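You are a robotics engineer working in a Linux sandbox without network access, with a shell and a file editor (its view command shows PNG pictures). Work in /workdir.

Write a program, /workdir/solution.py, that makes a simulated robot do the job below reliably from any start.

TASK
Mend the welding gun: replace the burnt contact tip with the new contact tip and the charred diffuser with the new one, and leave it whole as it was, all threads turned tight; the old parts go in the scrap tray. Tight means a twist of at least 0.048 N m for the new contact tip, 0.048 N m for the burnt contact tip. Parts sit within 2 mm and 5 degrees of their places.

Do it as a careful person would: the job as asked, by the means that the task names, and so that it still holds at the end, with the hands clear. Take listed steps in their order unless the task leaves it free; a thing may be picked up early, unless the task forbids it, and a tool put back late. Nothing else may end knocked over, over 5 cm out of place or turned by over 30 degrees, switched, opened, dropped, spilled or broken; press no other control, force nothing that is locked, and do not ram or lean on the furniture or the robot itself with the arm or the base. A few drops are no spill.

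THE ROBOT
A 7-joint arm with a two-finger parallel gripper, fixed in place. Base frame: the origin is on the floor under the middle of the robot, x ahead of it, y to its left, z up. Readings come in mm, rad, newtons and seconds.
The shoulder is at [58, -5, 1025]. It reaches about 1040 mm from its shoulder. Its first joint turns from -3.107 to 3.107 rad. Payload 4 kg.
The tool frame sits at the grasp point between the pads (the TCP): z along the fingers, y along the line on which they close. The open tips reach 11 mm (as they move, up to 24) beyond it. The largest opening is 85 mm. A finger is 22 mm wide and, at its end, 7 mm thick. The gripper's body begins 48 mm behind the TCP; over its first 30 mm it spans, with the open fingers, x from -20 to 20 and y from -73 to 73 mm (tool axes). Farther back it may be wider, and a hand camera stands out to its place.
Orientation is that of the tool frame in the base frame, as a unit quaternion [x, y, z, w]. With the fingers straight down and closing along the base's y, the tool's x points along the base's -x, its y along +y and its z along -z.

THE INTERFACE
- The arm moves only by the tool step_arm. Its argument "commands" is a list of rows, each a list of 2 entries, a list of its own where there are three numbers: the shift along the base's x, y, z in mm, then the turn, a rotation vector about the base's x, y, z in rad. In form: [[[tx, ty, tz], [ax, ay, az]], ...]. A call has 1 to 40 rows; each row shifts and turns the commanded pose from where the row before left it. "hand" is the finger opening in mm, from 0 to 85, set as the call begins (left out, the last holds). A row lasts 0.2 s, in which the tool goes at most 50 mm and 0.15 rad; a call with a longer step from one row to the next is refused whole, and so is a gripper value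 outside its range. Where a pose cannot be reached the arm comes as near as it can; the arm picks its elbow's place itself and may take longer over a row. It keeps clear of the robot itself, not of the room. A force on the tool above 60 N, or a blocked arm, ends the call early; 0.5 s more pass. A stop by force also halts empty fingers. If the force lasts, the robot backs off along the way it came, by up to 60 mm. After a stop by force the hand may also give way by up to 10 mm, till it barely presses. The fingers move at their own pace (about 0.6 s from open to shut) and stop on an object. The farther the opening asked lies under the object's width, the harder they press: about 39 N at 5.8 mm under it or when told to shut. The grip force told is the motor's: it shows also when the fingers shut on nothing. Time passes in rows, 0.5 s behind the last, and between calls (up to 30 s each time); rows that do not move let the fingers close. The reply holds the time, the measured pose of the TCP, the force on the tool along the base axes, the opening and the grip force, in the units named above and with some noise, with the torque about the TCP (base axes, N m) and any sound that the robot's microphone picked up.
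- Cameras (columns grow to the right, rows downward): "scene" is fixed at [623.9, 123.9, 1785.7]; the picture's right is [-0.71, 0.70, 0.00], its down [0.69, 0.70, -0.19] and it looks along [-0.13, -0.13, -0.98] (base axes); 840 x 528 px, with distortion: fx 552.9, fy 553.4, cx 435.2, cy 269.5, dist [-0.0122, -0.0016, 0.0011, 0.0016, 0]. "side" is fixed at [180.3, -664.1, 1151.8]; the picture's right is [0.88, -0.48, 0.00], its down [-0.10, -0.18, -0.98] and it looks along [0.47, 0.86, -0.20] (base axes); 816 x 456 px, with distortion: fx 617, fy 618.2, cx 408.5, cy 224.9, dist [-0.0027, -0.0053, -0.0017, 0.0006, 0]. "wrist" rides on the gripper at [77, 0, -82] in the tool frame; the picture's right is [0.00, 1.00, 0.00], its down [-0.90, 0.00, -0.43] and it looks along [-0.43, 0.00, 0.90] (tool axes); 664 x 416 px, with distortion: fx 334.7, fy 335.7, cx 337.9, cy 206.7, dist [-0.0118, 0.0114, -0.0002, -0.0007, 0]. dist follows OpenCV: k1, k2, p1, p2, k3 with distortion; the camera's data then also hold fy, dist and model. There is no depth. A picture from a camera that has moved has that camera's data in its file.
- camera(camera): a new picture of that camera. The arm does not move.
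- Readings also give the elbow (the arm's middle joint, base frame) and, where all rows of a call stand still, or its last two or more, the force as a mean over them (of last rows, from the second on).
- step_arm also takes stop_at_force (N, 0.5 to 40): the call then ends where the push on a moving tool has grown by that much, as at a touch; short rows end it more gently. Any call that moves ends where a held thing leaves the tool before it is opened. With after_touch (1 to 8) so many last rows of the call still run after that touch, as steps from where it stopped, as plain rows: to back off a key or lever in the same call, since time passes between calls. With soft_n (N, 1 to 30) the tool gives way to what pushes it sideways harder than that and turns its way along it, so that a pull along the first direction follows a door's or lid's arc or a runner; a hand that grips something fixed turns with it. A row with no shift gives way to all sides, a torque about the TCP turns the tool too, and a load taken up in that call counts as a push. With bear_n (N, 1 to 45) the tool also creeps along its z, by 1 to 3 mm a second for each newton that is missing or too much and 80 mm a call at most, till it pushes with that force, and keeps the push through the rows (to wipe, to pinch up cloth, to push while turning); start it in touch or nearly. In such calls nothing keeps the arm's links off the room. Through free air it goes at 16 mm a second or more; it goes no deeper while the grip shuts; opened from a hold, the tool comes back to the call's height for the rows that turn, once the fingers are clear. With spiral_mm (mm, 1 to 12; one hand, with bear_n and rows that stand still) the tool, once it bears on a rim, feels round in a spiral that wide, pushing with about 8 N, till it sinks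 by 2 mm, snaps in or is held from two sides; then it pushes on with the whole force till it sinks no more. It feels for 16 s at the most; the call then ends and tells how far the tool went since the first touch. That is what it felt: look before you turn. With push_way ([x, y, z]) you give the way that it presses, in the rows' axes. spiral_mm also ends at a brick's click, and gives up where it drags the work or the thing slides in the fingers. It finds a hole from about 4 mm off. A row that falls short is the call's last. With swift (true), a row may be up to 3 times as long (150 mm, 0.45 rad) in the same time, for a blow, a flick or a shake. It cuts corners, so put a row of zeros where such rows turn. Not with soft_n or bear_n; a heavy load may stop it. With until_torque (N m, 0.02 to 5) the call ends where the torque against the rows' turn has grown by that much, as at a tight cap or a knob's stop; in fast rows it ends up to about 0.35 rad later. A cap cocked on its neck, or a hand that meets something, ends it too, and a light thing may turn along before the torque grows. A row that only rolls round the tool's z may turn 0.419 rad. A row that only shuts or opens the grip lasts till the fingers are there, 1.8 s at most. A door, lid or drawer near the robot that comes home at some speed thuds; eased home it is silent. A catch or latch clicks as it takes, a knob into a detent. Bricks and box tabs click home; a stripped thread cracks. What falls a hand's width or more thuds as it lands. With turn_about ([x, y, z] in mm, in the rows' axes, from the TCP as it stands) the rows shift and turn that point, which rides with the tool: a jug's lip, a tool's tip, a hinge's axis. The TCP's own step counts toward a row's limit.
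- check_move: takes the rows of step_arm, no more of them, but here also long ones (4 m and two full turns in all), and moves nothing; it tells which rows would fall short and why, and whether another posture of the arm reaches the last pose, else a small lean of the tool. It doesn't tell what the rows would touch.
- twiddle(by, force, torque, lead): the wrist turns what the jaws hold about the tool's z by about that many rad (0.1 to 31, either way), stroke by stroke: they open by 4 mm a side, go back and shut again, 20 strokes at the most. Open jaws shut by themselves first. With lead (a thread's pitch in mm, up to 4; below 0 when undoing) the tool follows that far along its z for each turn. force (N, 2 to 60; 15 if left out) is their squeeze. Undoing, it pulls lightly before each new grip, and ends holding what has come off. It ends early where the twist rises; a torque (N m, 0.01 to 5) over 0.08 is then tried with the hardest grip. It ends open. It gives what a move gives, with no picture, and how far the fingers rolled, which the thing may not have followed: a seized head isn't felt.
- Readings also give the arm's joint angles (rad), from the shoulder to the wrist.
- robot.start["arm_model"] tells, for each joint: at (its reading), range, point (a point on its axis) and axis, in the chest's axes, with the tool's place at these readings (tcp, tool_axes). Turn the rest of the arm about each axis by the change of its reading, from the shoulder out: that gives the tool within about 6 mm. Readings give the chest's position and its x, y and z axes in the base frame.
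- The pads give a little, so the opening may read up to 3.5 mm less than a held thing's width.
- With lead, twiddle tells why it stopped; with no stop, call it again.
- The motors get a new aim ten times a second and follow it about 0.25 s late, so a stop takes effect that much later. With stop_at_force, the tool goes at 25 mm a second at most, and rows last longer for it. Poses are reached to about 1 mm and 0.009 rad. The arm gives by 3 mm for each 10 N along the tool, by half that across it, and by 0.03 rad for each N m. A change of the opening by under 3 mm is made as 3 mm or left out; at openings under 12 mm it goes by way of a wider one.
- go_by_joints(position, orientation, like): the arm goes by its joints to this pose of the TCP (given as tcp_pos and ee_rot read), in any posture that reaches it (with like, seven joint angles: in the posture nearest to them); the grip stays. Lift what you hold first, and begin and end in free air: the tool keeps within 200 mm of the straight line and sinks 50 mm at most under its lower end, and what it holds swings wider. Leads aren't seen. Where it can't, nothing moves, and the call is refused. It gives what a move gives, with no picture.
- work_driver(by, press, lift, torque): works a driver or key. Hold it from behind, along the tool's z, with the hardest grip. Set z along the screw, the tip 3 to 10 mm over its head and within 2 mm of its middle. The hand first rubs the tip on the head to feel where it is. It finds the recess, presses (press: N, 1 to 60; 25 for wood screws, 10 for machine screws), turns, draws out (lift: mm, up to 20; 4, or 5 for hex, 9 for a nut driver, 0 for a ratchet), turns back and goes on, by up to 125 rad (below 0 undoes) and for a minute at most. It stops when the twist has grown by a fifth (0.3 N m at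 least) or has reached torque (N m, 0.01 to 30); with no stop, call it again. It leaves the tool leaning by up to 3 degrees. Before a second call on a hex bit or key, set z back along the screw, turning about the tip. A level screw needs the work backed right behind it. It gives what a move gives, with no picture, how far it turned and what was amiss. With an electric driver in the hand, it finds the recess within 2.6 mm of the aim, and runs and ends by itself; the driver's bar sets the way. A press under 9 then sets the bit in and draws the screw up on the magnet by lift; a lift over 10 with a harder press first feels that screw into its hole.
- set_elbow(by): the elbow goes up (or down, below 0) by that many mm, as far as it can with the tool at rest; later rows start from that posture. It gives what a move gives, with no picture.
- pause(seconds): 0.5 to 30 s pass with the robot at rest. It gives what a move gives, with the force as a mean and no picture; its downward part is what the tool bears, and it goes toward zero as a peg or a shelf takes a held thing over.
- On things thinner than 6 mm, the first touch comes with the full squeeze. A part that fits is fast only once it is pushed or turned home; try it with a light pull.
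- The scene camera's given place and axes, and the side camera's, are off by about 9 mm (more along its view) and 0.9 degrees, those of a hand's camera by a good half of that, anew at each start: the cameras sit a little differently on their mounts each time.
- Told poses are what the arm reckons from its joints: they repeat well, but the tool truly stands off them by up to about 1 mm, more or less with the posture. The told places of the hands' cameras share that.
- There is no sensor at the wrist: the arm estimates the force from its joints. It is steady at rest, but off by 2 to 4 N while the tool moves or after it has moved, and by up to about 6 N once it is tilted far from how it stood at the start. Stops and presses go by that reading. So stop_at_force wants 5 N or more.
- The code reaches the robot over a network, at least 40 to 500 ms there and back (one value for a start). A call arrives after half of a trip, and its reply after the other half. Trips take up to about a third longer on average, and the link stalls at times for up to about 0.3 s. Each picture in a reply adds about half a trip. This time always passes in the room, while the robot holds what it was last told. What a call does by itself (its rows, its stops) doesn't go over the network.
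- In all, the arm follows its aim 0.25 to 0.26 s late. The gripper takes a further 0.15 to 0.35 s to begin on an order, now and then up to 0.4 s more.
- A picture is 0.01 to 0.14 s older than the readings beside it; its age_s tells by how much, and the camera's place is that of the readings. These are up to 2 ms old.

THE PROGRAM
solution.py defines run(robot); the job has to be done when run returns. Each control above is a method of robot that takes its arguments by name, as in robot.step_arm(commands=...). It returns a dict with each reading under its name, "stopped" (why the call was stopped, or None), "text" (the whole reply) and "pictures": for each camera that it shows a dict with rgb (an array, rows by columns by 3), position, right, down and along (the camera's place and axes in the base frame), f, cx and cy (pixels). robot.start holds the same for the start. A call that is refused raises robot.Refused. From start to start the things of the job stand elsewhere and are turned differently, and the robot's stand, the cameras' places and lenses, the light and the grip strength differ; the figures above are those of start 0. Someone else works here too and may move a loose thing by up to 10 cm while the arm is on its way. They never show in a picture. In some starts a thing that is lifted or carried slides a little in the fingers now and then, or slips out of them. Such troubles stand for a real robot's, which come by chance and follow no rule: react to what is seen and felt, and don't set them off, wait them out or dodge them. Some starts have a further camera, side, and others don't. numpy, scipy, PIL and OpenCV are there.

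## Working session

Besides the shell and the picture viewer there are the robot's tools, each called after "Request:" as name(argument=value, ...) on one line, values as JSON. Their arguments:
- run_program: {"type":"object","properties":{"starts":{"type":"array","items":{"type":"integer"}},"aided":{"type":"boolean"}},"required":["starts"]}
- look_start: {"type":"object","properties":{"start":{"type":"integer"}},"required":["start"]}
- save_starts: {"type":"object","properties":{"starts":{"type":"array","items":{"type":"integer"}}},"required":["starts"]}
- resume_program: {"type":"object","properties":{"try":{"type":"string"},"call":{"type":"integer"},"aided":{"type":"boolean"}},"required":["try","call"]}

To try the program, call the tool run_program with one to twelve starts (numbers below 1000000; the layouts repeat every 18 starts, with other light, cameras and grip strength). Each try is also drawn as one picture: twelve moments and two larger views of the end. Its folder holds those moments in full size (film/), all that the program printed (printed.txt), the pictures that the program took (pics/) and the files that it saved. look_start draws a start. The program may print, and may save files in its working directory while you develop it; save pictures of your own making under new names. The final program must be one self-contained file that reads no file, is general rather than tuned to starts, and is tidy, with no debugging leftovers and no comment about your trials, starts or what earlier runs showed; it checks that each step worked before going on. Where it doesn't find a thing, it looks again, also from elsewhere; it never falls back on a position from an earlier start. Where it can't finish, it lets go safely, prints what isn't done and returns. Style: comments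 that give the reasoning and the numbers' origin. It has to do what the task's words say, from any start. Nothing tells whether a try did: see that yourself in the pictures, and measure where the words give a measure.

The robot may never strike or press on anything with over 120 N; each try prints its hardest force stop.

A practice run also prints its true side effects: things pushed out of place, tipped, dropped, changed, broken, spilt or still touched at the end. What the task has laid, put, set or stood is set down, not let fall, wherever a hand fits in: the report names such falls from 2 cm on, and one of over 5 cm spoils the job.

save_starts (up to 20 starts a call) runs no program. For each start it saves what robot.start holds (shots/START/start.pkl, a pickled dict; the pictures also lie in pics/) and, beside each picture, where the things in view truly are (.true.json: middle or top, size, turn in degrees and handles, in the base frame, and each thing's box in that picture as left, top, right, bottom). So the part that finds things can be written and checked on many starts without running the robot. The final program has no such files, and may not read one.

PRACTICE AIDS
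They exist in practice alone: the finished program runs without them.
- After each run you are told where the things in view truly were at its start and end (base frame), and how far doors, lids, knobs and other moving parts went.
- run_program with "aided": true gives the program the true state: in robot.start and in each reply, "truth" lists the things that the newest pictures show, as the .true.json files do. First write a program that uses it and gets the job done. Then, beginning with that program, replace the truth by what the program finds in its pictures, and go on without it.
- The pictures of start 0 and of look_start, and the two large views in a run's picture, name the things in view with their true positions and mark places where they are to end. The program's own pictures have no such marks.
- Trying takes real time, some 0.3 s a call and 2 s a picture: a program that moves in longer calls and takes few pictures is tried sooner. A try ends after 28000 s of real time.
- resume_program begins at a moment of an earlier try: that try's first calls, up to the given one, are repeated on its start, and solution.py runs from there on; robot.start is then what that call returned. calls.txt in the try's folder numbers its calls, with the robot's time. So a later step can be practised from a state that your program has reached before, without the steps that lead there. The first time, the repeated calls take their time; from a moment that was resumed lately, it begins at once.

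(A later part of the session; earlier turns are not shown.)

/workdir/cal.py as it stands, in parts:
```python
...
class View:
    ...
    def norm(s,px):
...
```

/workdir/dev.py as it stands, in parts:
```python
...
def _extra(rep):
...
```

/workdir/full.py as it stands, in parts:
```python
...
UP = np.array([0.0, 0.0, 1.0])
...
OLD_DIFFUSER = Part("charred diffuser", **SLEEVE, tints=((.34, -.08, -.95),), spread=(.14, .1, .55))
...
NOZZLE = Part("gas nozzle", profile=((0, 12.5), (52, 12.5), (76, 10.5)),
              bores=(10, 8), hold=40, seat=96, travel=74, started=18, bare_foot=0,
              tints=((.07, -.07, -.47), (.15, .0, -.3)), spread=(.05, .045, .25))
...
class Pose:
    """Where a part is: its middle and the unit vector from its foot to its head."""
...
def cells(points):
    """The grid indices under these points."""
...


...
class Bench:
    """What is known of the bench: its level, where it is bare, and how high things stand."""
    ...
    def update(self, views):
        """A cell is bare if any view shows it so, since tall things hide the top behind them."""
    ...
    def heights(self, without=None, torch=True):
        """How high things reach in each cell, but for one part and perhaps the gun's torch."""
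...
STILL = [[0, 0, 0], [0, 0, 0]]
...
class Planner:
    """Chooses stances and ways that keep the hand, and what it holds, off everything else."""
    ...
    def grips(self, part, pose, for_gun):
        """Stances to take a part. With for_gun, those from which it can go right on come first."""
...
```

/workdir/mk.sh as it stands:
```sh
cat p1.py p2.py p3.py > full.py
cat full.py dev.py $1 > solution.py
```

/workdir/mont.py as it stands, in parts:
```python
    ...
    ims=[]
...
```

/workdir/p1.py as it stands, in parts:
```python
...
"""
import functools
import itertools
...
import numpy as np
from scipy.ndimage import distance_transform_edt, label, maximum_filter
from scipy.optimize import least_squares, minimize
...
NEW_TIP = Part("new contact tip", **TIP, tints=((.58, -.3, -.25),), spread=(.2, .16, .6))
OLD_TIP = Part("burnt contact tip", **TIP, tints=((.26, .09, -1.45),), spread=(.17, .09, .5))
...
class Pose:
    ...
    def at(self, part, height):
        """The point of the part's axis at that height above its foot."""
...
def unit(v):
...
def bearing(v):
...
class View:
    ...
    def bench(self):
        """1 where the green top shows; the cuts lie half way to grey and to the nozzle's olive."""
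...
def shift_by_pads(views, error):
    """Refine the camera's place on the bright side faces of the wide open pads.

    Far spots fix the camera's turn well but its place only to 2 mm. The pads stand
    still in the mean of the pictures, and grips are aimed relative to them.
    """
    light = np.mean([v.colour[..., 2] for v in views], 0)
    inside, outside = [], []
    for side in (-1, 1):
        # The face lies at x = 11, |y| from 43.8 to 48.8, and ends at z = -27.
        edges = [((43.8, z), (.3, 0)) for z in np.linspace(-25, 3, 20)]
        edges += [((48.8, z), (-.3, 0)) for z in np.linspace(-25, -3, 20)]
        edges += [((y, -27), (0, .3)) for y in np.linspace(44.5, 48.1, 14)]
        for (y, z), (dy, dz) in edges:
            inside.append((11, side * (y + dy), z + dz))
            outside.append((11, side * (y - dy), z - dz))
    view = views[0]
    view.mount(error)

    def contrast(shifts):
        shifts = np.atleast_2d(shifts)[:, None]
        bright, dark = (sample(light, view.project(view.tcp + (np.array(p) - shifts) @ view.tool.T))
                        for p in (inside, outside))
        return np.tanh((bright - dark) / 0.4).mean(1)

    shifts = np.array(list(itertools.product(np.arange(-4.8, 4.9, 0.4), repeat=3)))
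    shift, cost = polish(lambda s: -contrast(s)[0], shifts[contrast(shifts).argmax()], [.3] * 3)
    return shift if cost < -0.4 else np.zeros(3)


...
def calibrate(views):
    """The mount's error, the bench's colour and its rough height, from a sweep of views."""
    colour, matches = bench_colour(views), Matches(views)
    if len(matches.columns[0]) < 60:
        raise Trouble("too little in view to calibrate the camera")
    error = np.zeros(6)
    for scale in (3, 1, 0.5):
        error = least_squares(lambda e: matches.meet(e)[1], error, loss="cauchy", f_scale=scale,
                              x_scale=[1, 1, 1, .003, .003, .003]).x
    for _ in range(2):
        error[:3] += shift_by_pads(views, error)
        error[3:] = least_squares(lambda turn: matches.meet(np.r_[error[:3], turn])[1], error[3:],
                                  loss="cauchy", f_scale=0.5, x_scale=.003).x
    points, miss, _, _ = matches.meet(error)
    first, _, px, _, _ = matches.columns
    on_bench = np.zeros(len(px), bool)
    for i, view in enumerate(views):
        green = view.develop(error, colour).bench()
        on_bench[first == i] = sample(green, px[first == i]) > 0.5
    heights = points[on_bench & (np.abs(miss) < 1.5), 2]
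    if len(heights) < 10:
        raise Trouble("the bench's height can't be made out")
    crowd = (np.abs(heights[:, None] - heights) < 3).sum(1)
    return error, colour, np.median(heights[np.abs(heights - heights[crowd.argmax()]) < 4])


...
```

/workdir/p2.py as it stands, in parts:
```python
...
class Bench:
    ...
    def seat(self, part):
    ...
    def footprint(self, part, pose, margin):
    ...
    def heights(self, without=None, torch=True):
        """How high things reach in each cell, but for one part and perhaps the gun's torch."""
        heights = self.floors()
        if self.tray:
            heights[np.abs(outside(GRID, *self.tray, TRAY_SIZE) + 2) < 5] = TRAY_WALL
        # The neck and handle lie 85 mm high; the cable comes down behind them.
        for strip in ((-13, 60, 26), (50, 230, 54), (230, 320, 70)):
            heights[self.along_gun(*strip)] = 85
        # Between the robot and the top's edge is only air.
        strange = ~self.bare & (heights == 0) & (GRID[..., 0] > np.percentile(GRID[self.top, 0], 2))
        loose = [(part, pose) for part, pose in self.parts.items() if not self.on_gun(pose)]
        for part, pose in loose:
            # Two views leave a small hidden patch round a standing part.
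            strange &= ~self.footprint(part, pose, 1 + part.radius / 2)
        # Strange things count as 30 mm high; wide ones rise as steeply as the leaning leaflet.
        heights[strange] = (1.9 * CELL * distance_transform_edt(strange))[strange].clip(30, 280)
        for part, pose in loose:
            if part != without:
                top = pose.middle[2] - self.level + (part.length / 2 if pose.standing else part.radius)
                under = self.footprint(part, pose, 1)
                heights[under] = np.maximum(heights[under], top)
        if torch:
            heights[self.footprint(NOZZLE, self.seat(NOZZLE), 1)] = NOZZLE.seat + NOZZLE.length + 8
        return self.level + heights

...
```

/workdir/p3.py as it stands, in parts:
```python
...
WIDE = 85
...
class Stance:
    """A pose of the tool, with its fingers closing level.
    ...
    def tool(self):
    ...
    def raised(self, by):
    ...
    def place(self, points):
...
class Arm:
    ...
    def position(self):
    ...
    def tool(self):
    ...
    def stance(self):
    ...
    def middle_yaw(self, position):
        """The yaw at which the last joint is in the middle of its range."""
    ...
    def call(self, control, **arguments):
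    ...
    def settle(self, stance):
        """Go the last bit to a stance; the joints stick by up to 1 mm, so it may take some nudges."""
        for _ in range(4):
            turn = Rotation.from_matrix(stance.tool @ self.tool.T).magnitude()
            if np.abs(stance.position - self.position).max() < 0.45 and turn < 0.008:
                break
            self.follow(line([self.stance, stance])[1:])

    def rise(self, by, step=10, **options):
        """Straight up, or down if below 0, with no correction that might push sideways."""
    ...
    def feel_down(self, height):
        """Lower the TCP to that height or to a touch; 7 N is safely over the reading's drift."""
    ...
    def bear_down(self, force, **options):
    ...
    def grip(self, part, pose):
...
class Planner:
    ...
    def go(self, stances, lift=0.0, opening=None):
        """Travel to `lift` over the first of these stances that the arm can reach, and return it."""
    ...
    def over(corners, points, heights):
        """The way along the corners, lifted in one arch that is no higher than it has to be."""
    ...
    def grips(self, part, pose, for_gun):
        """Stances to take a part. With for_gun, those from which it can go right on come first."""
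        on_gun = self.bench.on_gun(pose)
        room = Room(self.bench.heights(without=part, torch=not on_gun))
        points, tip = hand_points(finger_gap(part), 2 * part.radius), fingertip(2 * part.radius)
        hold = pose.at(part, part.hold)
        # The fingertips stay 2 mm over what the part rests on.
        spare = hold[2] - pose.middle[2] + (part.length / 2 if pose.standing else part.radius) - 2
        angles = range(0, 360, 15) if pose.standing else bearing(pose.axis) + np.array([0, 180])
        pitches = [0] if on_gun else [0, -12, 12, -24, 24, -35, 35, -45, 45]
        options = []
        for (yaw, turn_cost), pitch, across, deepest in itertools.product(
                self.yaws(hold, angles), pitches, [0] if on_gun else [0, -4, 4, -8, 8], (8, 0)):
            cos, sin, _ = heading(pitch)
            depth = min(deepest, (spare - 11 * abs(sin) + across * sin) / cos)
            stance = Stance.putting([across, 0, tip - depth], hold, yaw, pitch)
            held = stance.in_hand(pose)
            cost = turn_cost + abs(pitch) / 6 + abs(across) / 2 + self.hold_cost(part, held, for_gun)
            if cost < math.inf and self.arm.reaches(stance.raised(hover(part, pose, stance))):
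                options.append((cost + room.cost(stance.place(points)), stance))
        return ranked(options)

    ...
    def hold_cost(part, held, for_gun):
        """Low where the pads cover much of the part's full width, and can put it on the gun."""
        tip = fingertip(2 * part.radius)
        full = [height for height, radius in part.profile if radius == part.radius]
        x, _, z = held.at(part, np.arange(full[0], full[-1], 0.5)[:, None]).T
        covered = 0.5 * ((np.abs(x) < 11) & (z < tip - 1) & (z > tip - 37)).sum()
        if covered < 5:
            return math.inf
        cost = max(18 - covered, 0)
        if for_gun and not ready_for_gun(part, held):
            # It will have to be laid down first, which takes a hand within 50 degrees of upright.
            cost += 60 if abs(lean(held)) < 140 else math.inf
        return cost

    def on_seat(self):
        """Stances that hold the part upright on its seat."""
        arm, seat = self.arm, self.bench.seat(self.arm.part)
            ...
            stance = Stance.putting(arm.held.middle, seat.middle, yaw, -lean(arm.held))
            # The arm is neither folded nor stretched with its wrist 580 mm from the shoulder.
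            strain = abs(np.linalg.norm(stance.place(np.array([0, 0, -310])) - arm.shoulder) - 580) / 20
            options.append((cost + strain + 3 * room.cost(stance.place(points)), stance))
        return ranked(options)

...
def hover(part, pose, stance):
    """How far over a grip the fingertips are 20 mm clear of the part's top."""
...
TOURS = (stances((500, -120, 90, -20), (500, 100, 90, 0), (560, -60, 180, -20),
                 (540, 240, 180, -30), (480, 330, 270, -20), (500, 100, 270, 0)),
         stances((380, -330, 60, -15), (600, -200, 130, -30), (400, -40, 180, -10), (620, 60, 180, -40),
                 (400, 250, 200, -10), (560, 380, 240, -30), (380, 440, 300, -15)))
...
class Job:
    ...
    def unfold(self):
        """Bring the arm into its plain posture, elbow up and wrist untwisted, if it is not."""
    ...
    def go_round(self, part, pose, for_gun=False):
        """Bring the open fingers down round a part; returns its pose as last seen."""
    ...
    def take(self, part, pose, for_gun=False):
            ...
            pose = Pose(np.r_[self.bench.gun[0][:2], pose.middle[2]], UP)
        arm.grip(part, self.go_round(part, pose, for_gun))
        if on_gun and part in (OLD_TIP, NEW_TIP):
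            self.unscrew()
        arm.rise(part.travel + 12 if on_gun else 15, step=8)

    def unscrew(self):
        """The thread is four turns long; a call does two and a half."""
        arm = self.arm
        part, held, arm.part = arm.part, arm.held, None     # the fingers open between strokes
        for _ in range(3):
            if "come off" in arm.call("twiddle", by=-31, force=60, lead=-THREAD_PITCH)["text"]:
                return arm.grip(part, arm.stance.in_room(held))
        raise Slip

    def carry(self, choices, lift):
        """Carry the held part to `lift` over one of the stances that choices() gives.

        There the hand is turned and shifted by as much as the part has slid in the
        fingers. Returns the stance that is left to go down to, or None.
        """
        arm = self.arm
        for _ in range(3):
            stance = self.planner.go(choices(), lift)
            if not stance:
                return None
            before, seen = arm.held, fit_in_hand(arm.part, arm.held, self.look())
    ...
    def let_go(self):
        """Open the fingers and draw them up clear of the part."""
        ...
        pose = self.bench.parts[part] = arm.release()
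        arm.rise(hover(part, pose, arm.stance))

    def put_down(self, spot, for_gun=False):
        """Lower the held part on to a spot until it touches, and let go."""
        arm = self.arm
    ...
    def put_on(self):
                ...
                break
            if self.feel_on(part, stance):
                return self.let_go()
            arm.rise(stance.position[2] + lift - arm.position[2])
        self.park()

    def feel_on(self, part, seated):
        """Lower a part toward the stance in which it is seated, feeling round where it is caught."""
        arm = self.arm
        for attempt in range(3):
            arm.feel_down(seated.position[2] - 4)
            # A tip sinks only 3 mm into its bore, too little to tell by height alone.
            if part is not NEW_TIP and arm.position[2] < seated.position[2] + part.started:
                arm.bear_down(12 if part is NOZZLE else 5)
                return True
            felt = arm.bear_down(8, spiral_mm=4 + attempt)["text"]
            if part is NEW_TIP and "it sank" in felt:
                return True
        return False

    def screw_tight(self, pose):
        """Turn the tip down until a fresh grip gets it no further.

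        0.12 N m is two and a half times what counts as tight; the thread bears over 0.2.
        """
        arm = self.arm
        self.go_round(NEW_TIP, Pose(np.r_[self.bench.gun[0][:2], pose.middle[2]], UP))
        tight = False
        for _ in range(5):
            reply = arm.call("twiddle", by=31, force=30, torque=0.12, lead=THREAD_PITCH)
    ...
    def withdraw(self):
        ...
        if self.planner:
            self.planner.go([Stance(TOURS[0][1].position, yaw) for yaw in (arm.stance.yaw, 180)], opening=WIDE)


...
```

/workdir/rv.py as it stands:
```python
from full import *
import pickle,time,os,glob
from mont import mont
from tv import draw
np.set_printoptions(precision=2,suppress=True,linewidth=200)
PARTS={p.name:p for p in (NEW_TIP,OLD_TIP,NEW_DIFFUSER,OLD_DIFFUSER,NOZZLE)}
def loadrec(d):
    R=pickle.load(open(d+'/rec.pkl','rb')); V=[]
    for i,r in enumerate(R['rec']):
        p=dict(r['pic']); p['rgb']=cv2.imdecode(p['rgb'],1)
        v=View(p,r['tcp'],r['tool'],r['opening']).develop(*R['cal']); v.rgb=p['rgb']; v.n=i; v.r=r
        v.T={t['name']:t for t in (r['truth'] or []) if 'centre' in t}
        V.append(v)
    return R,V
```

```bash
cd /workdir; cat >> rv.py <<'EOF'
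class FakeArm(Arm):
    def __init__(s,v,yaw=180):
        s.shoulder=np.array([60,0,1024.8]); s.part=s.held=None; s.meant_yaw=yaw
        s.reading={'tcp_pos':v.tcp,'ee_rot':Rotation.from_matrix(v.tool).as_quat(),'gripper_width':v.opening,'joint angles':[0]*7}
def hmap(b,part,c,half=90,k=4,extra=None):
    h=b.heights(without=part)-b.level; i,j=cells(np.array(c)); n=half//2
    im=cv2.applyColorMap((np.sqrt(h.clip(0,200)/200)*255).astype(np.uint8),cv2.COLORMAP_TURBO)
    im=cv2.resize(im[max(i-n,0):i+n,max(j-n,0):j+n][::-1,::-1],None,fx=k,fy=k,interpolation=cv2.INTER_NEAREST); return im
EOF
cat > a7.py <<'EOF'
from rv import *
R,V=loadrec('runs/017_start21')
b=Bench(V[:6],R['bench'][0]); b.gun,b.tray=R['bench'][1:]
for vs in (V[10:12],V[14:16],V[16:18],V[18:24],V[24:26]): b.update(vs)
e=R['log'][-1]; pose=Pose(*e[7][0]); b.parts[OLD_DIFFUSER]=pose; b.parts[NOZZLE]=Pose(np.array([544,233,779.]),UP)
print(pose,b.level)
P=Planner(FakeArm(V[-1]),b); print(P.grips(OLD_DIFFUSER,pose,False))
cv2.imwrite('v/a.png',np.hstack([hmap(b,OLD_DIFFUSER,pose.middle,104,4),V[24].rgb[...,::-1]]))
EOF
python3 a7.py
```

```text
Pose(middle=array([510.06, 323.83, 750.64]), axis=array([-0.72, -0.69,  0.  ]), score=np.float64(0.41331740182819093)) 741.1396396397128
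[]
```

View /workdir/v/a.png

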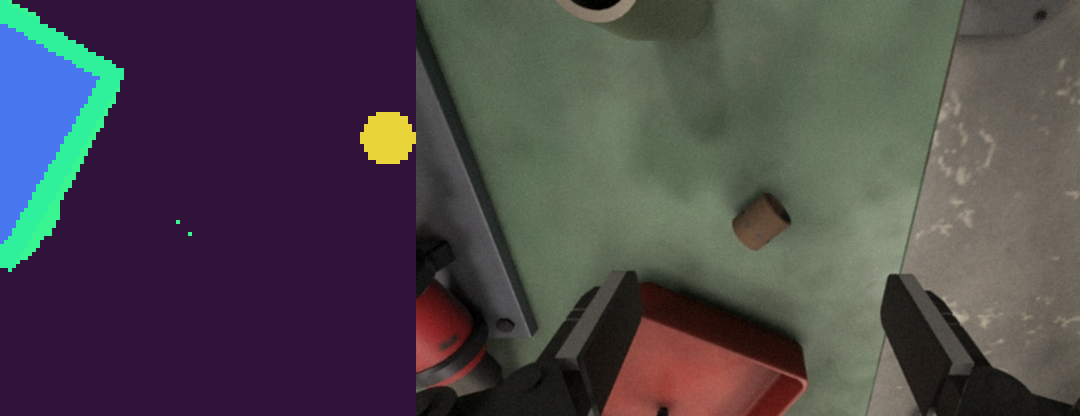

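```bash
cd /workdir && grep -v "^   refine\|^  inspect" runs/017_start18/printed.txt | cut -c1-250 | sed -n 18,62p; for n in 19 20; do echo; grep "carry ->\|grip new\|twiddle.*'by': 31\|spiral" runs/017_start$n/printed.txt | cut -c1-330; done
```

```text
  grip burnt contact tip [679.8 100.  923.9] yaw 370 pitch 0 w 12.0 f 44 [ 0.8 -0.  21.3] 0
put_in_tray #58 241s
   in hand burnt contact tip 13 exp [ 0.8 -0.  21.3] 0.1 got [ 0.7  0.  20. ] 0.5 0.43 true [ 0.3 -0.4 22.1] 0
  carry -> (array([545.8, 251.5, 782.9]), 285, -1) [ 0.3  0.8 -0.3  1.5  0.3  0.9  1.2]
   #67 254s step_arm {'stop_at_force': 7} [545.8, 251.9, 783.9] F [-0.1, -0.3, 2.2] w 12.0 stopped in row 8: touch
   search burnt contact tip [14, 15] [([545.0, 252.0, 763.0], 'S1', (0.49)), ([667.0, 289.0, 759.0], 'S1', (0.3)), ([430.0, 186.0, 747.0], 'L91', (0.23))] 
remove #76 268s charred diffuser
take #76 268s charred diffuser
  grip charred diffuser [680.2  99.7 885.8] yaw 180 pitch 0 w 18.9 f 45 [-0.2 -0.  15.9] -0
put_in_tray #88 290s
   in hand charred diffuser 17 exp [-0.2 -0.  15.9] -0.0 got [-0.8  0.  16.4] 2.1 0.44 true [-0.7  0.5 16.3] 0
  carry -> (array([522.6, 199.8, 772.3]), 210, -2) [ 0.4  0.7  0.   1.7 -0.   0.7  0.1]
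   #99 306s step_arm {'stop_at_force': 7} [522.4, 200.7, 772.0] F [1.0, -0.6, 2.5] w 18.9 stopped in row 7: touch
   search charred diffuser [18, 19] [([523.0, 201.0, 756.0], 'S1', (0.47)), ([522.0, 200.0, 754.0], 'L26', (0.28)), ([541.0, 256.0, 756.0], 'S1', (0.09))] 
install #108 319s new diffuser
   search new diffuser [20, 21] [([745.0, 43.0, 752.0], 'S1', (0.44)), ([740.0, 44.0, 750.0], 'L-7', (0.17)), ([706.0, 75.0, 758.0], 'L-1', (0.06))] holes 0.34/-0.01
take #114 332s new diffuser
  grip new diffuser [745.2  42.9 768.1] yaw 180 pitch -0 w 19.5 f 45 [-0.2 -0.  16.2] 0
put_on #124 349s
   in hand new diffuser 23 exp [-0.2 -0.  16.2] 0.0 got [-0.6  0.  16.5] 1.2 0.34 true [-1.2  0.9 17.3] 0
  carry -> (array([680.2,  99.9, 886.4]), 180, -1) [ 0.3  0.9  0.3  0.9 -0.2  1.3 -0. ]
   #130 360s step_arm {'stop_at_force': 7} [680.2, 99.9, 886.3] F [0.5, 0.4, 2.2] w 19.5 stopped in row 13: touch
   #131 362s step_arm {'bear_n': 5} [680.3, 100.0, 886.3] F [-0.2, 0.3, 4.5] w 19.5 
install #140 376s new contact tip
   search new contact tip [26, 27] [([565.0, 83.0, 747.0], 'L13', (0.48)), ([576.0, 87.0, 759.0], 'S1', (0.15)), ([559.0, 155.0, 747.0], 'L60', (0.09))] 
take #147 389s new contact tip
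  grip new contact tip [558.7  81.8 770.1] yaw 192 pitch -12 w 12.0 f 44 [ 0.5  0.  23.8] 102
put_on #156 405s
   in hand new contact tip 29 exp [ 0.5  0.  23.8] 102.0 got [ 0.2  0.  24.7] 99.8 0.26 true [ 0.6 -0.  24.4] 0
  carry -> (array([662.8, 117.1, 888.5]), 135, -100) [ 1.1  1.3  0.6  1.5 -1.8 -1.2  0.4]
   #164 418s step_arm {'stop_at_force': 7} [660.0, 122.7, 890.5] F [-1.5, 6.1, -1.7] w 0.0 stopped in row 6: touch
LOST #164 418s new contact tip
   #166 423s pause {'seconds': 2} [659.6, 122.9, 890.3] F [3.8, 0.4, 1.7] w 25.9 
screw_tight #173 436s
   #178 508s twiddle {'by': 31, 'force': 30, 'torque': 0.12, 'lead': 1.25} [680.0, 100.2, 916.5] F [0.1, -1.3, 0.8] w 18.4 fingers rolled: 16.057 | strokes: 6
   #179 562s twiddle {'by': 31, 'force': 30, 'torque': 0.12, 'lead': 1.25} [679.9, 100.1, 913.9] F [0.9, -0.6, 1.2] w 18.9 fingers rolled: 8.762 | strokes: 5 | stopped: the twist at the wrist rose to the torque asked for
   #180 574s twiddle {'by': 31, 'force': 30, 'torque': 0.12, 'lead': 1.25} [680.3, 99.6, 913.7] F [0.0, 0.0, 0.0] w 18.4 fingers rolled: 0.035 | strokes: 2 | stopped: the twist at the wrist rose to the torque asked for
install #189 590s gas nozzle
      check: would fall short: row 14, 15 (row 14: joint 7 at its end (1 is at the shoulder); short by 0.0 mm and 0.087 rad; another posture of the arm reaches the
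      check: would fall short: row 15, 16 (row 15: joint 6, 7 at its end (1 is at the shoulder); short by 2.0 mm and 0.07 rad; another posture of the arm reaches t
   search gas nozzle [34, 35] [([584.0, -2.0, 779.0], 'S1', (0.34)), ([584.0, -2.0, 779.0], 'S1', (0.34)), ([571.0, 1.0, 753.0], 'L-31', (0.1))] 
take #197 601s gas nozzle
  grip gas nozzle [584.4  -2.  797. ] yaw 60 pitch 0 w 25.3 f 45 [ 0.4 -0.  18.1] -0
put_on #204 616s
   in hand gas nozzle 37 exp [ 0.4 -0.  18.1] -0.2 got [-0.2  0.  18.9] -1.2 0.45 true [ 0.4  0.1 18.1] 0

  carry -> (array([500. ,  99. , 798.8]), 270, 1) [ 0.3  0.6  0.2  1.8 -0.1  0.7  1.4]
  carry -> (array([467.3, 367.5, 785. ]), 330, 0) [ 0.5  0.9 -0.5  1.4  0.4  0.9  1.6]
  carry -> (array([474.9, 312.4, 772.3]), 240, -2) [ 0.6  0.8 -0.1  1.6  0.1  0.8  0.3]
  grip new diffuser [468.5 187.1 768.6] yaw 285 pitch -0 w 18.9 f 44 [ 0.3  0.  16.4] 0
  carry -> (array([630. , 149.6, 886.8]), 285, -1) [ 0.1  0.8 -0.4  1.1  0.3  1.3  1.4]
  grip new contact tip [562.2 -23.7 767.7] yaw 77 pitch -0 w 12.0 f 44 [-4.3  0.  20.5] 90
  carry -> (array([619.5, 168.1, 898.3]), 120, -88) [ 1.3  1.5  1.1  1.3  0.4  1.2 -2. ]
   #160 388s step_arm {'bear_n': 8, 'spiral_mm': 4} [619.8, 168.1, 901.5] F [17.1, 1.2, 7.1] w 12.0 the tool went since the first touch: [0.4, 0.0, -0.5]
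   #162 406s step_arm {'bear_n': 8, 'spiral_mm': 5} [620.1, 168.2, 900.8] F [-10.0, 3.7, 9.7] w 12.0 the tool went since the first touch: [0.2, -0.1, -0.5]
   #164 425s step_arm {'bear_n': 8, 'spiral_mm': 6} [620.2, 168.1, 900.7] F [-8.7, 2.9, 8.6] w 12.0 the tool went since the first touch: [0.0, -0.1, -0.1]
  carry -> (array([619.5, 168. , 898.6]), 120, -88) [ 1.3  1.5  1.1  1.3  0.4  1.2 -2. ]
   #170 438s step_arm {'bear_n': 8, 'spiral_mm': 4} [619.3, 167.2, 902.0] F [-0.1, 2.5, 1.1] w 12.0 the tool went since the first touch: [-0.3, -0.2, -0.1] | stopped in row 8: it sank and bears again, or is held from two sides
   #188 527s twiddle {'by': 31, 'force': 30, 'torque': 0.12, 'lead': 1.25} [630.6, 149.9, 916.0] F [-0.2, -0.7, 0.1] w 18.5 fingers rolled: 16.057 | strokes: 6
   #189 580s twiddle {'by': 31, 'force': 30, 'torque': 0.12, 'lead': 1.25} [630.0, 150.2, 914.6] F [0.6, 0.9, -0.9] w 18.9 fingers rolled: 8.954 | strokes: 5 | stopped: the twist at the wrist rose to the torque asked for
   #190 592s twiddle {'by': 31, 'force': 30, 'torque': 0.12, 'lead': 1.25} [629.9, 149.9, 914.7] F [-0.3, -0.5, 0.8] w 18.5 fingers rolled: 0.035 | strokes: 2 | stopped: the twist at the wrist rose to the torque asked for
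  carry -> (array([629.9, 150.8, 893.9]), 270, 1) [ 0.1  0.8 -0.4  1.   0.3  1.5  1.1]

  carry -> (array([410. ,  27.2, 797.9]), 90, 1) [ 0.4  0.5  0.4  2.2 -0.4  0.6 -1.2]
  carry -> (array([385.6, 365.3, 785.1]), 330, -3) [ 0.4  0.9 -0.7  1.6  0.6  0.9  1.3]
  carry -> (array([390.9, 310.4, 772.8]), 240, -2) [ 0.5  0.7 -0.3  1.9  0.3  0.6  0. ]
  grip new diffuser [578.2  31.5 768.3] yaw 90 pitch -0 w 19.2 f 45 [-0.9 -0.  16.4] 0
  carry -> (array([530. , 100.1, 886.6]), 90, -2) [ 0.4  0.5  0.3  1.6 -0.1  1.1 -1.7]
  grip new contact tip [422.8 119.4 769.5] yaw 185 pitch -12 w 12.0 f 44 [-3.8  0.  22.3] 102
  carry -> None [ 0.4  0.5  0.   2.3  0.3  0.1 -0.5]
  carry -> (array([447.6, -57.9, 769.9]), 165, -11) [-0.1  0.5 -0.   2.2  0.1  0.2 -0.2]
  grip new contact tip [453.2 -53.2 767.6] yaw 165 pitch 0 w 12.0 f 46 [-3.4  0.  20.7] 90
  carry -> (array([524.6, 120.1, 897.4]), 105, -88) [ 1.4  1.6  1.4  1.4  0.   1.3 -1.8]
   #191 456s step_arm {'bear_n': 8, 'spiral_mm': 4} [524.2, 119.8, 901.3] F [-1.2, -4.7, -0.2] w 12.0 the tool went since the first touch: [-0.5, -0.2, 0.0] | stopped in row 8: it sank and bears again, or is held from two sides
   #209 548s twiddle {'by': 31, 'force': 30, 'torque': 0.12, 'lead': 1.25} [530.4, 99.4, 915.4] F [1.1, 1.1, 0.2] w 18.5 fingers rolled: 16.581 | strokes: 6
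   #210 601s twiddle {'by': 31, 'force': 30, 'torque': 0.12, 'lead': 1.25} [529.9, 99.9, 914.4] F [0.3, 0.2, 1.2] w 18.5 fingers rolled: 8.325 | strokes: 5 | stopped: the twist at the wrist rose to the torque asked for
   #211 612s twiddle {'by': 31, 'force': 30, 'torque': 0.12, 'lead': 1.25} [529.9, 99.9, 914.4] F [0.8, -0.9, 1.9] w 18.9 fingers rolled: 0.035 | strokes: 2 | stopped: the twist at the wrist rose to the torque asked for
  carry -> (array([530. ,  99.5, 893.9]), 90, 1) [ 0.6  0.5  0.7  1.5 -0.4  1.3 -1.5]
```

```bash
cd /workdir
grep -h go_by_joints runs/017*/printed.txt | cut -c1-200; cat > x1.py <<'EOF'
def run(robot):
    r=robot.start; print(r['tcp_pos'], r['joint angles'])
    def p(r): print(r['t'],r['tcp_pos'], r['force'], r['torque'], np.round(Rotation.from_quat(r['ee_rot']).as_matrix()[:2,2],3).tolist(), _extra(r)[:200], list(r))
    for i in range(2):
        r=robot.step_arm(commands=[[[0,0,0],[0,0,s*.12]] for s in [-1]*5+[1]*5]+[STILL],bear_n=16,push_way=[0,0,1]); p(r)
        if r['tcp_pos'][2]>915: break
    p(robot.step_arm(commands=[[[0,0,(985-r['tcp_pos'][2])/10],[0,0,0]]]*10+[STILL]))
    robot.camera(camera='wrist')
EOF
sh mk.sh x1.py
```

```text
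   #2 6s go_by_joints {'position': [500.0, 100.0, 1090.0]} [500.1, 100.0, 1089.9] F [-0.2, 0.3, 2.0] w 85.2 
```

Request:
resume_program(try="017_start21", call=31, aided=true)

```text
start 21: the program ran to its end; ended at 67 s after 4 calls; force stops 0; side effects: wg nozzle is still touched; picture: runs/020_start21/film.png
truly, at the start (base frame, mm): new diffuser middle [618.0, -77.0, 751.0], turned -88.0 degrees; new contact tip middle [545.0, -10.0, 746.0], turned -74.0 degrees; gas nozzle middle [680.0, 200.0, 874.0], turned -90.0 degrees; burnt contact tip middle [680.0, 200.0, 892.0], turned -90.0 degrees; scrap tray top [564.0, 454.0, 744.0], turned -118.0 degrees
truly, at the end (base frame, mm): new diffuser middle [618.0, -77.0, 751.0], turned -88.0 degrees; new contact tip middle [545.0, -10.0, 746.0], turned -74.0 degrees; gas nozzle middle [680.0, 200.0, 965.0], turned -90.0 degrees; burnt contact tip middle [680.0, 200.0, 892.0], turned -90.0 degrees; charred diffuser middle [680.0, 200.0, 869.0], turned -90.0 degrees; scrap tray top [564.0, 454.0, 744.0], turned -118.0 degrees; leaflet middle [888.0, 172.0, 873.0], turned -81.0 degrees; scrap tray middle [564.0, 454.0, 754.0], turned -118.0 degrees
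[679.9, 200.0, 893.5] [0.543, 1.005, 0.688, 0.843, -0.574, 1.442, 1.527]
61.2 [680.2, 200.4, 912.9] [0.9, -0.8, 0.1] [-0.04, 0.1, -0.23] [-0.001, 0.001] heard: pop ['stopped', 'text', 't', 'tcp_pos', 'ee_rot', 'force', 'torque', 'gripper_width', 'grip_force', 'joint angles', 'elbow', "joints allow a turn about the tool's z of", 'chest position', 'chest axes', 'heard', 'truth', 'pictures']
64.1 [680.2, 200.3, 956.0] [0.2, -0.2, -1.4] [-0.02, 0.04, -0.07] [0.004, 0.001]  ['stopped', 'text', 't', 'tcp_pos', 'ee_rot', 'force', 'torque', 'gripper_width', 'grip_force', 'joint angles', 'elbow', "joints allow a turn about the tool's z of", 'chest position', 'chest axes', 'truth', 'pictures']
67.0 [680.3, 200.0, 984.9] [-0.3, 0.5, -1.1] [-0.07, -0.09, -0.14] [0.003, 0.0]  ['stopped', 'text', 't', 'tcp_pos', 'ee_rot', 'force', 'torque', 'gripper_width', 'grip_force', 'joint angles', 'elbow', "joints allow a turn about the tool's z of", 'chest position', 'chest axes', 'truth', 'pictures']
```

```bash
cd /workdir && python3 - <<'EOF'
def sub(f,pairs):
    s=open(f).read()
    for a,b in pairs:
        assert s.count(a)==1,(f,a,s.count(a))
        s=s.replace(a,b)
    open(f,'w').write(s)
sub('p1.py',[
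("and ends at z = -27.","and ends at z = -26.3."),
("edges += [((y, -27), (0, .3))","edges += [((y, -26.3), (0, .3))"),
("for z in np.linspace(-25, 3, 20)]","for z in np.linspace(-24.3, 3.7, 20)]"),
("for z in np.linspace(-25, -3, 20)]","for z in np.linspace(-24.3, -2.3, 20)]"),
])
sub('p2.py',[
("""            # Two views leave a small hidden patch round a standing part.
            strange &= ~self.footprint(part, pose, 1 + part.radius / 2)
""","""            # Two views leave a small hidden patch round a part.
            strange &= ~self.footprint(part, pose, 2 + part.radius / 2)
        strange = binary_opening(strange, np.ones((3, 3)))     # specks are stains or shadows
"""),
])
sub('p1.py',[("from scipy.ndimage import distance_transform_edt,","from scipy.ndimage import binary_opening, distance_transform_edt,")])
sub('p3.py',[
# grips
("""        # The fingertips stay 2 mm over what the part rests on.
        spare = hold[2] - pose.middle[2] + (part.length / 2 if pose.standing else part.radius) - 2
""","""        # The fingertips stay 1.7 mm over what the part rests on.
        spare = hold[2] - pose.middle[2] + (part.length / 2 if pose.standing else part.radius) - 1.7
"""),
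("""        cost = max(18 - covered, 0)
""","""        # A part that is pinched by the very ends of the pads is easily pushed out of them.
        cost = max(18 - covered, 0) + 3 * max(4 - (tip - held.at(part, part.hold)[2]), 0)
"""),
("""            # The arm is neither folded nor stretched with its wrist 580 mm from the shoulder.
            strain = abs(np.linalg.norm(stance.place(np.array([0, 0, -310])) - arm.shoulder) - 580) / 20
""","""            # A level hand comes from the side: pointing straight out, the wrist would flip over.
            strain = 10 * abs(stance.tool[:, 2] @ unit((seat.middle - arm.shoulder) * [1, 1, 0]) - 0.2)
"""),
("""        arm.grip(part, self.go_round(part, pose, for_gun))
        if on_gun and part in (OLD_TIP, NEW_TIP):
            self.unscrew()
        arm.rise(part.travel + 12 if on_gun else 15, step=8)
""","""        arm.grip(part, self.go_round(part, pose, for_gun))
        clear = arm.position[2] + (part.travel + 12 if on_gun else 15)
        if on_gun and part is NOZZLE:
            self.twist_off()
        elif on_gun and part in (OLD_TIP, NEW_TIP):
            self.unscrew()
        arm.rise(clear - arm.position[2], step=8)
        if arm.position[2] < clear - 4:
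            raise Slip

    def twist_off(self):
        \"\"\"Work the nozzle off its push fit.

        Far out the shoulder lifts only 19 N, which may be less than the fit holds.
        Twisting to and fro turns most of that friction sideways.
        \"\"\"
        arm = self.arm
        free = arm.position[2] + NOZZLE.started
        roomy = math.copysign(0.12, arm.middle_yaw(arm.position) - arm.stance.yaw)
        twist = [[[0, 0, 0], [0, 0, turn]] for turn in [roomy] * 5 + [-roomy] * 5 + [0]]
        for force in (16, 16, 16, 22, 28, 35):
            if arm.call("step_arm", commands=twist, bear_n=force, push_way=[0, 0, 1])["tcp_pos"][2] > free:
                return
        raise Slip
"""),
("""        for _ in range(3):
            if "come off" in""","""        for _ in range(4):
            if "come off" in"""),
("""        for attempt in range(3):
            arm.feel_down(seated.position[2] - 4)
            # A tip sinks only 3 mm into its bore, too little to tell by height alone.
            if part is not NEW_TIP and arm.position[2] < seated.position[2] + part.started:
                arm.bear_down(12 if part is NOZZLE else 5)
                return True
            felt = arm.bear_down(8, spiral_mm=4 + attempt)["text"]
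            if part is NEW_TIP and "it sank" in felt:
                return True
        return False
""","""        for attempt in range(3):
            arm.feel_down(seated.position[2] - 4)
            if arm.position[2] < seated.position[2] + part.started:
                arm.bear_down(12 if part is NOZZLE else 5)
                return True
            arm.bear_down(8, spiral_mm=4 + attempt)
        return False

    def feel_in(self, seated):
        \"\"\"Stand the tip in the mouth of its bore, which it enters by only 3 mm.

        That is too little to tell by height alone, so it has to be caught from the sides
        as well. No stop by force here: a level hand misreads it and then gives way sideways.
        \"\"\"
        arm = self.arm
        arm.settle(seated.raised(NEW_TIP.travel + 3))
        felt = arm.bear_down(8, spiral_mm=4)
        caught = "it sank" in felt["text"] or np.hypot(*felt["the tool went since the first touch"][:2]) < 1.5
        return caught and arm.position[2] < seated.position[2] + NEW_TIP.started
"""),
("""            if self.feel_on(part, stance):
                return self.let_go()
""","""            if self.feel_in(stance) if part is NEW_TIP else self.feel_on(part, stance):
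                return self.let_go()
"""),
("""        for _ in range(2):
            lift = part.travel + 16
""","""        for _ in range(3):
            lift = part.travel + 16
"""),
])
EOF
grep -n "def unfold" -A12 p3.py; grep -n "def install" -A22 p3.py
```

```text
452:    def unfold(self):
453-        """Bring the arm into its plain posture, elbow up and wrist untwisted, if it is not."""
454-        arm, joints = self.arm, self.arm.reading["joint angles"]
455-        if abs(joints[2]) > 0.9 or abs(joints[4]) > 0.9:
456-            stop = min(TOURS[0], key=lambda stop: abs(stop.yaw - arm.stance.yaw) + 9 * abs(stop.pitch))
457-            turn = math.radians(stop.yaw - arm.middle_yaw(stop.position))
458-            arm.call("go_by_joints", position=stop.position.tolist(),
459-                     orientation=Rotation.from_matrix(stop.tool).as_quat().tolist(),
460-                     like=[math.radians(bearing(stop.position - arm.shoulder)), 0.4, 0, 1.2, 0, 1.5, turn])
461-
462-    def survey(self):
463-        """Calibrate the camera, then find the gun and measure it closely."""
464-        self.arm.set_hand(WIDE)
765:    def install(self, part, fasten=None):
766-        """Put a part on the gun and fasten it, until a look shows that it is home."""
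767-        fast, fastenings = not fasten, 0
768-        for _ in range(TRIES + 2):
769-            pose = self.locate(part)
770-            gap = pose.middle[2] - self.bench.seat(part).middle[2] if self.bench.on_gun(pose) else math.inf
771-            if fast and gap < 1.7:
772-                return
773-            try:
774-                if fasten and gap < part.started + 2 and fastenings < 2:
775-                    fastenings += 1
776-                    fast = fasten(pose)
777-                else:
778-                    fast, fastenings = not fasten, 0
779-                    self.take(part, pose, for_gun=True)
780-                    self.put_on()
781-            except Slip:
782-                self.lost(part)
783-        raise Trouble(f"the {part.name} won't go home")
784-
785-    def scrap(self, part):
786-        self.remove(part, self.put_in_tray, lambda pose: self.bench.tray and self.bench.in_tray(pose))
787-
```

```bash
cd /workdir && cat > ed.py <<'EOF'
def sub(f,pairs):
    s=open(f).read()
    for a,b in pairs:
        assert s.count(a)==1,(f,a,s.count(a))
        s=s.replace(a,b)
    open(f,'w').write(s)
EOF
python3 - <<'EOF'
from ed import sub
sub('p3.py',[
("""            arm.call("go_by_joints", position=stop.position.tolist(),
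                     orientation=Rotation.from_matrix(stop.tool).as_quat().tolist(),
                     like=[math.radians(bearing(stop.position - arm.shoulder)), 0.4, 0, 1.2, 0, 1.5, turn])
""","""            with contextlib.suppress(arm.robot.Refused):     # then it works on as it is
                arm.call("go_by_joints", position=stop.position.tolist(),
                         orientation=Rotation.from_matrix(stop.tool).as_quat().tolist(),
                         like=[math.radians(bearing(stop.position - arm.shoulder)), 0.4, 0, 1.2, 0, 1.5, turn])

    def stand_back(self):
        \"\"\"Take the empty hand high over the middle of the bench.\"\"\"
        self.planner.go([Stance(TOURS[0][1].position, yaw) for yaw in (self.arm.stance.yaw, 180)], opening=WIDE)
        self.unfold()
"""),
("""            self.planner.go([Stance(TOURS[0][1].position, yaw) for yaw in (arm.stance.yaw, 180)], opening=WIDE)
""","""            self.stand_back()
"""),
("""        arm.rise(hover(part, pose, arm.stance))
""","""        arm.rise(hover(part, pose, arm.stance))
        if abs(arm.stance.pitch) > 60:      # a level hand leaves the arm twisted
            self.stand_back()
"""),
])
sub('p1.py',[("import functools","import contextlib\nimport functools")])
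EOF
sh mk.sh
```

```text
(no output)
```

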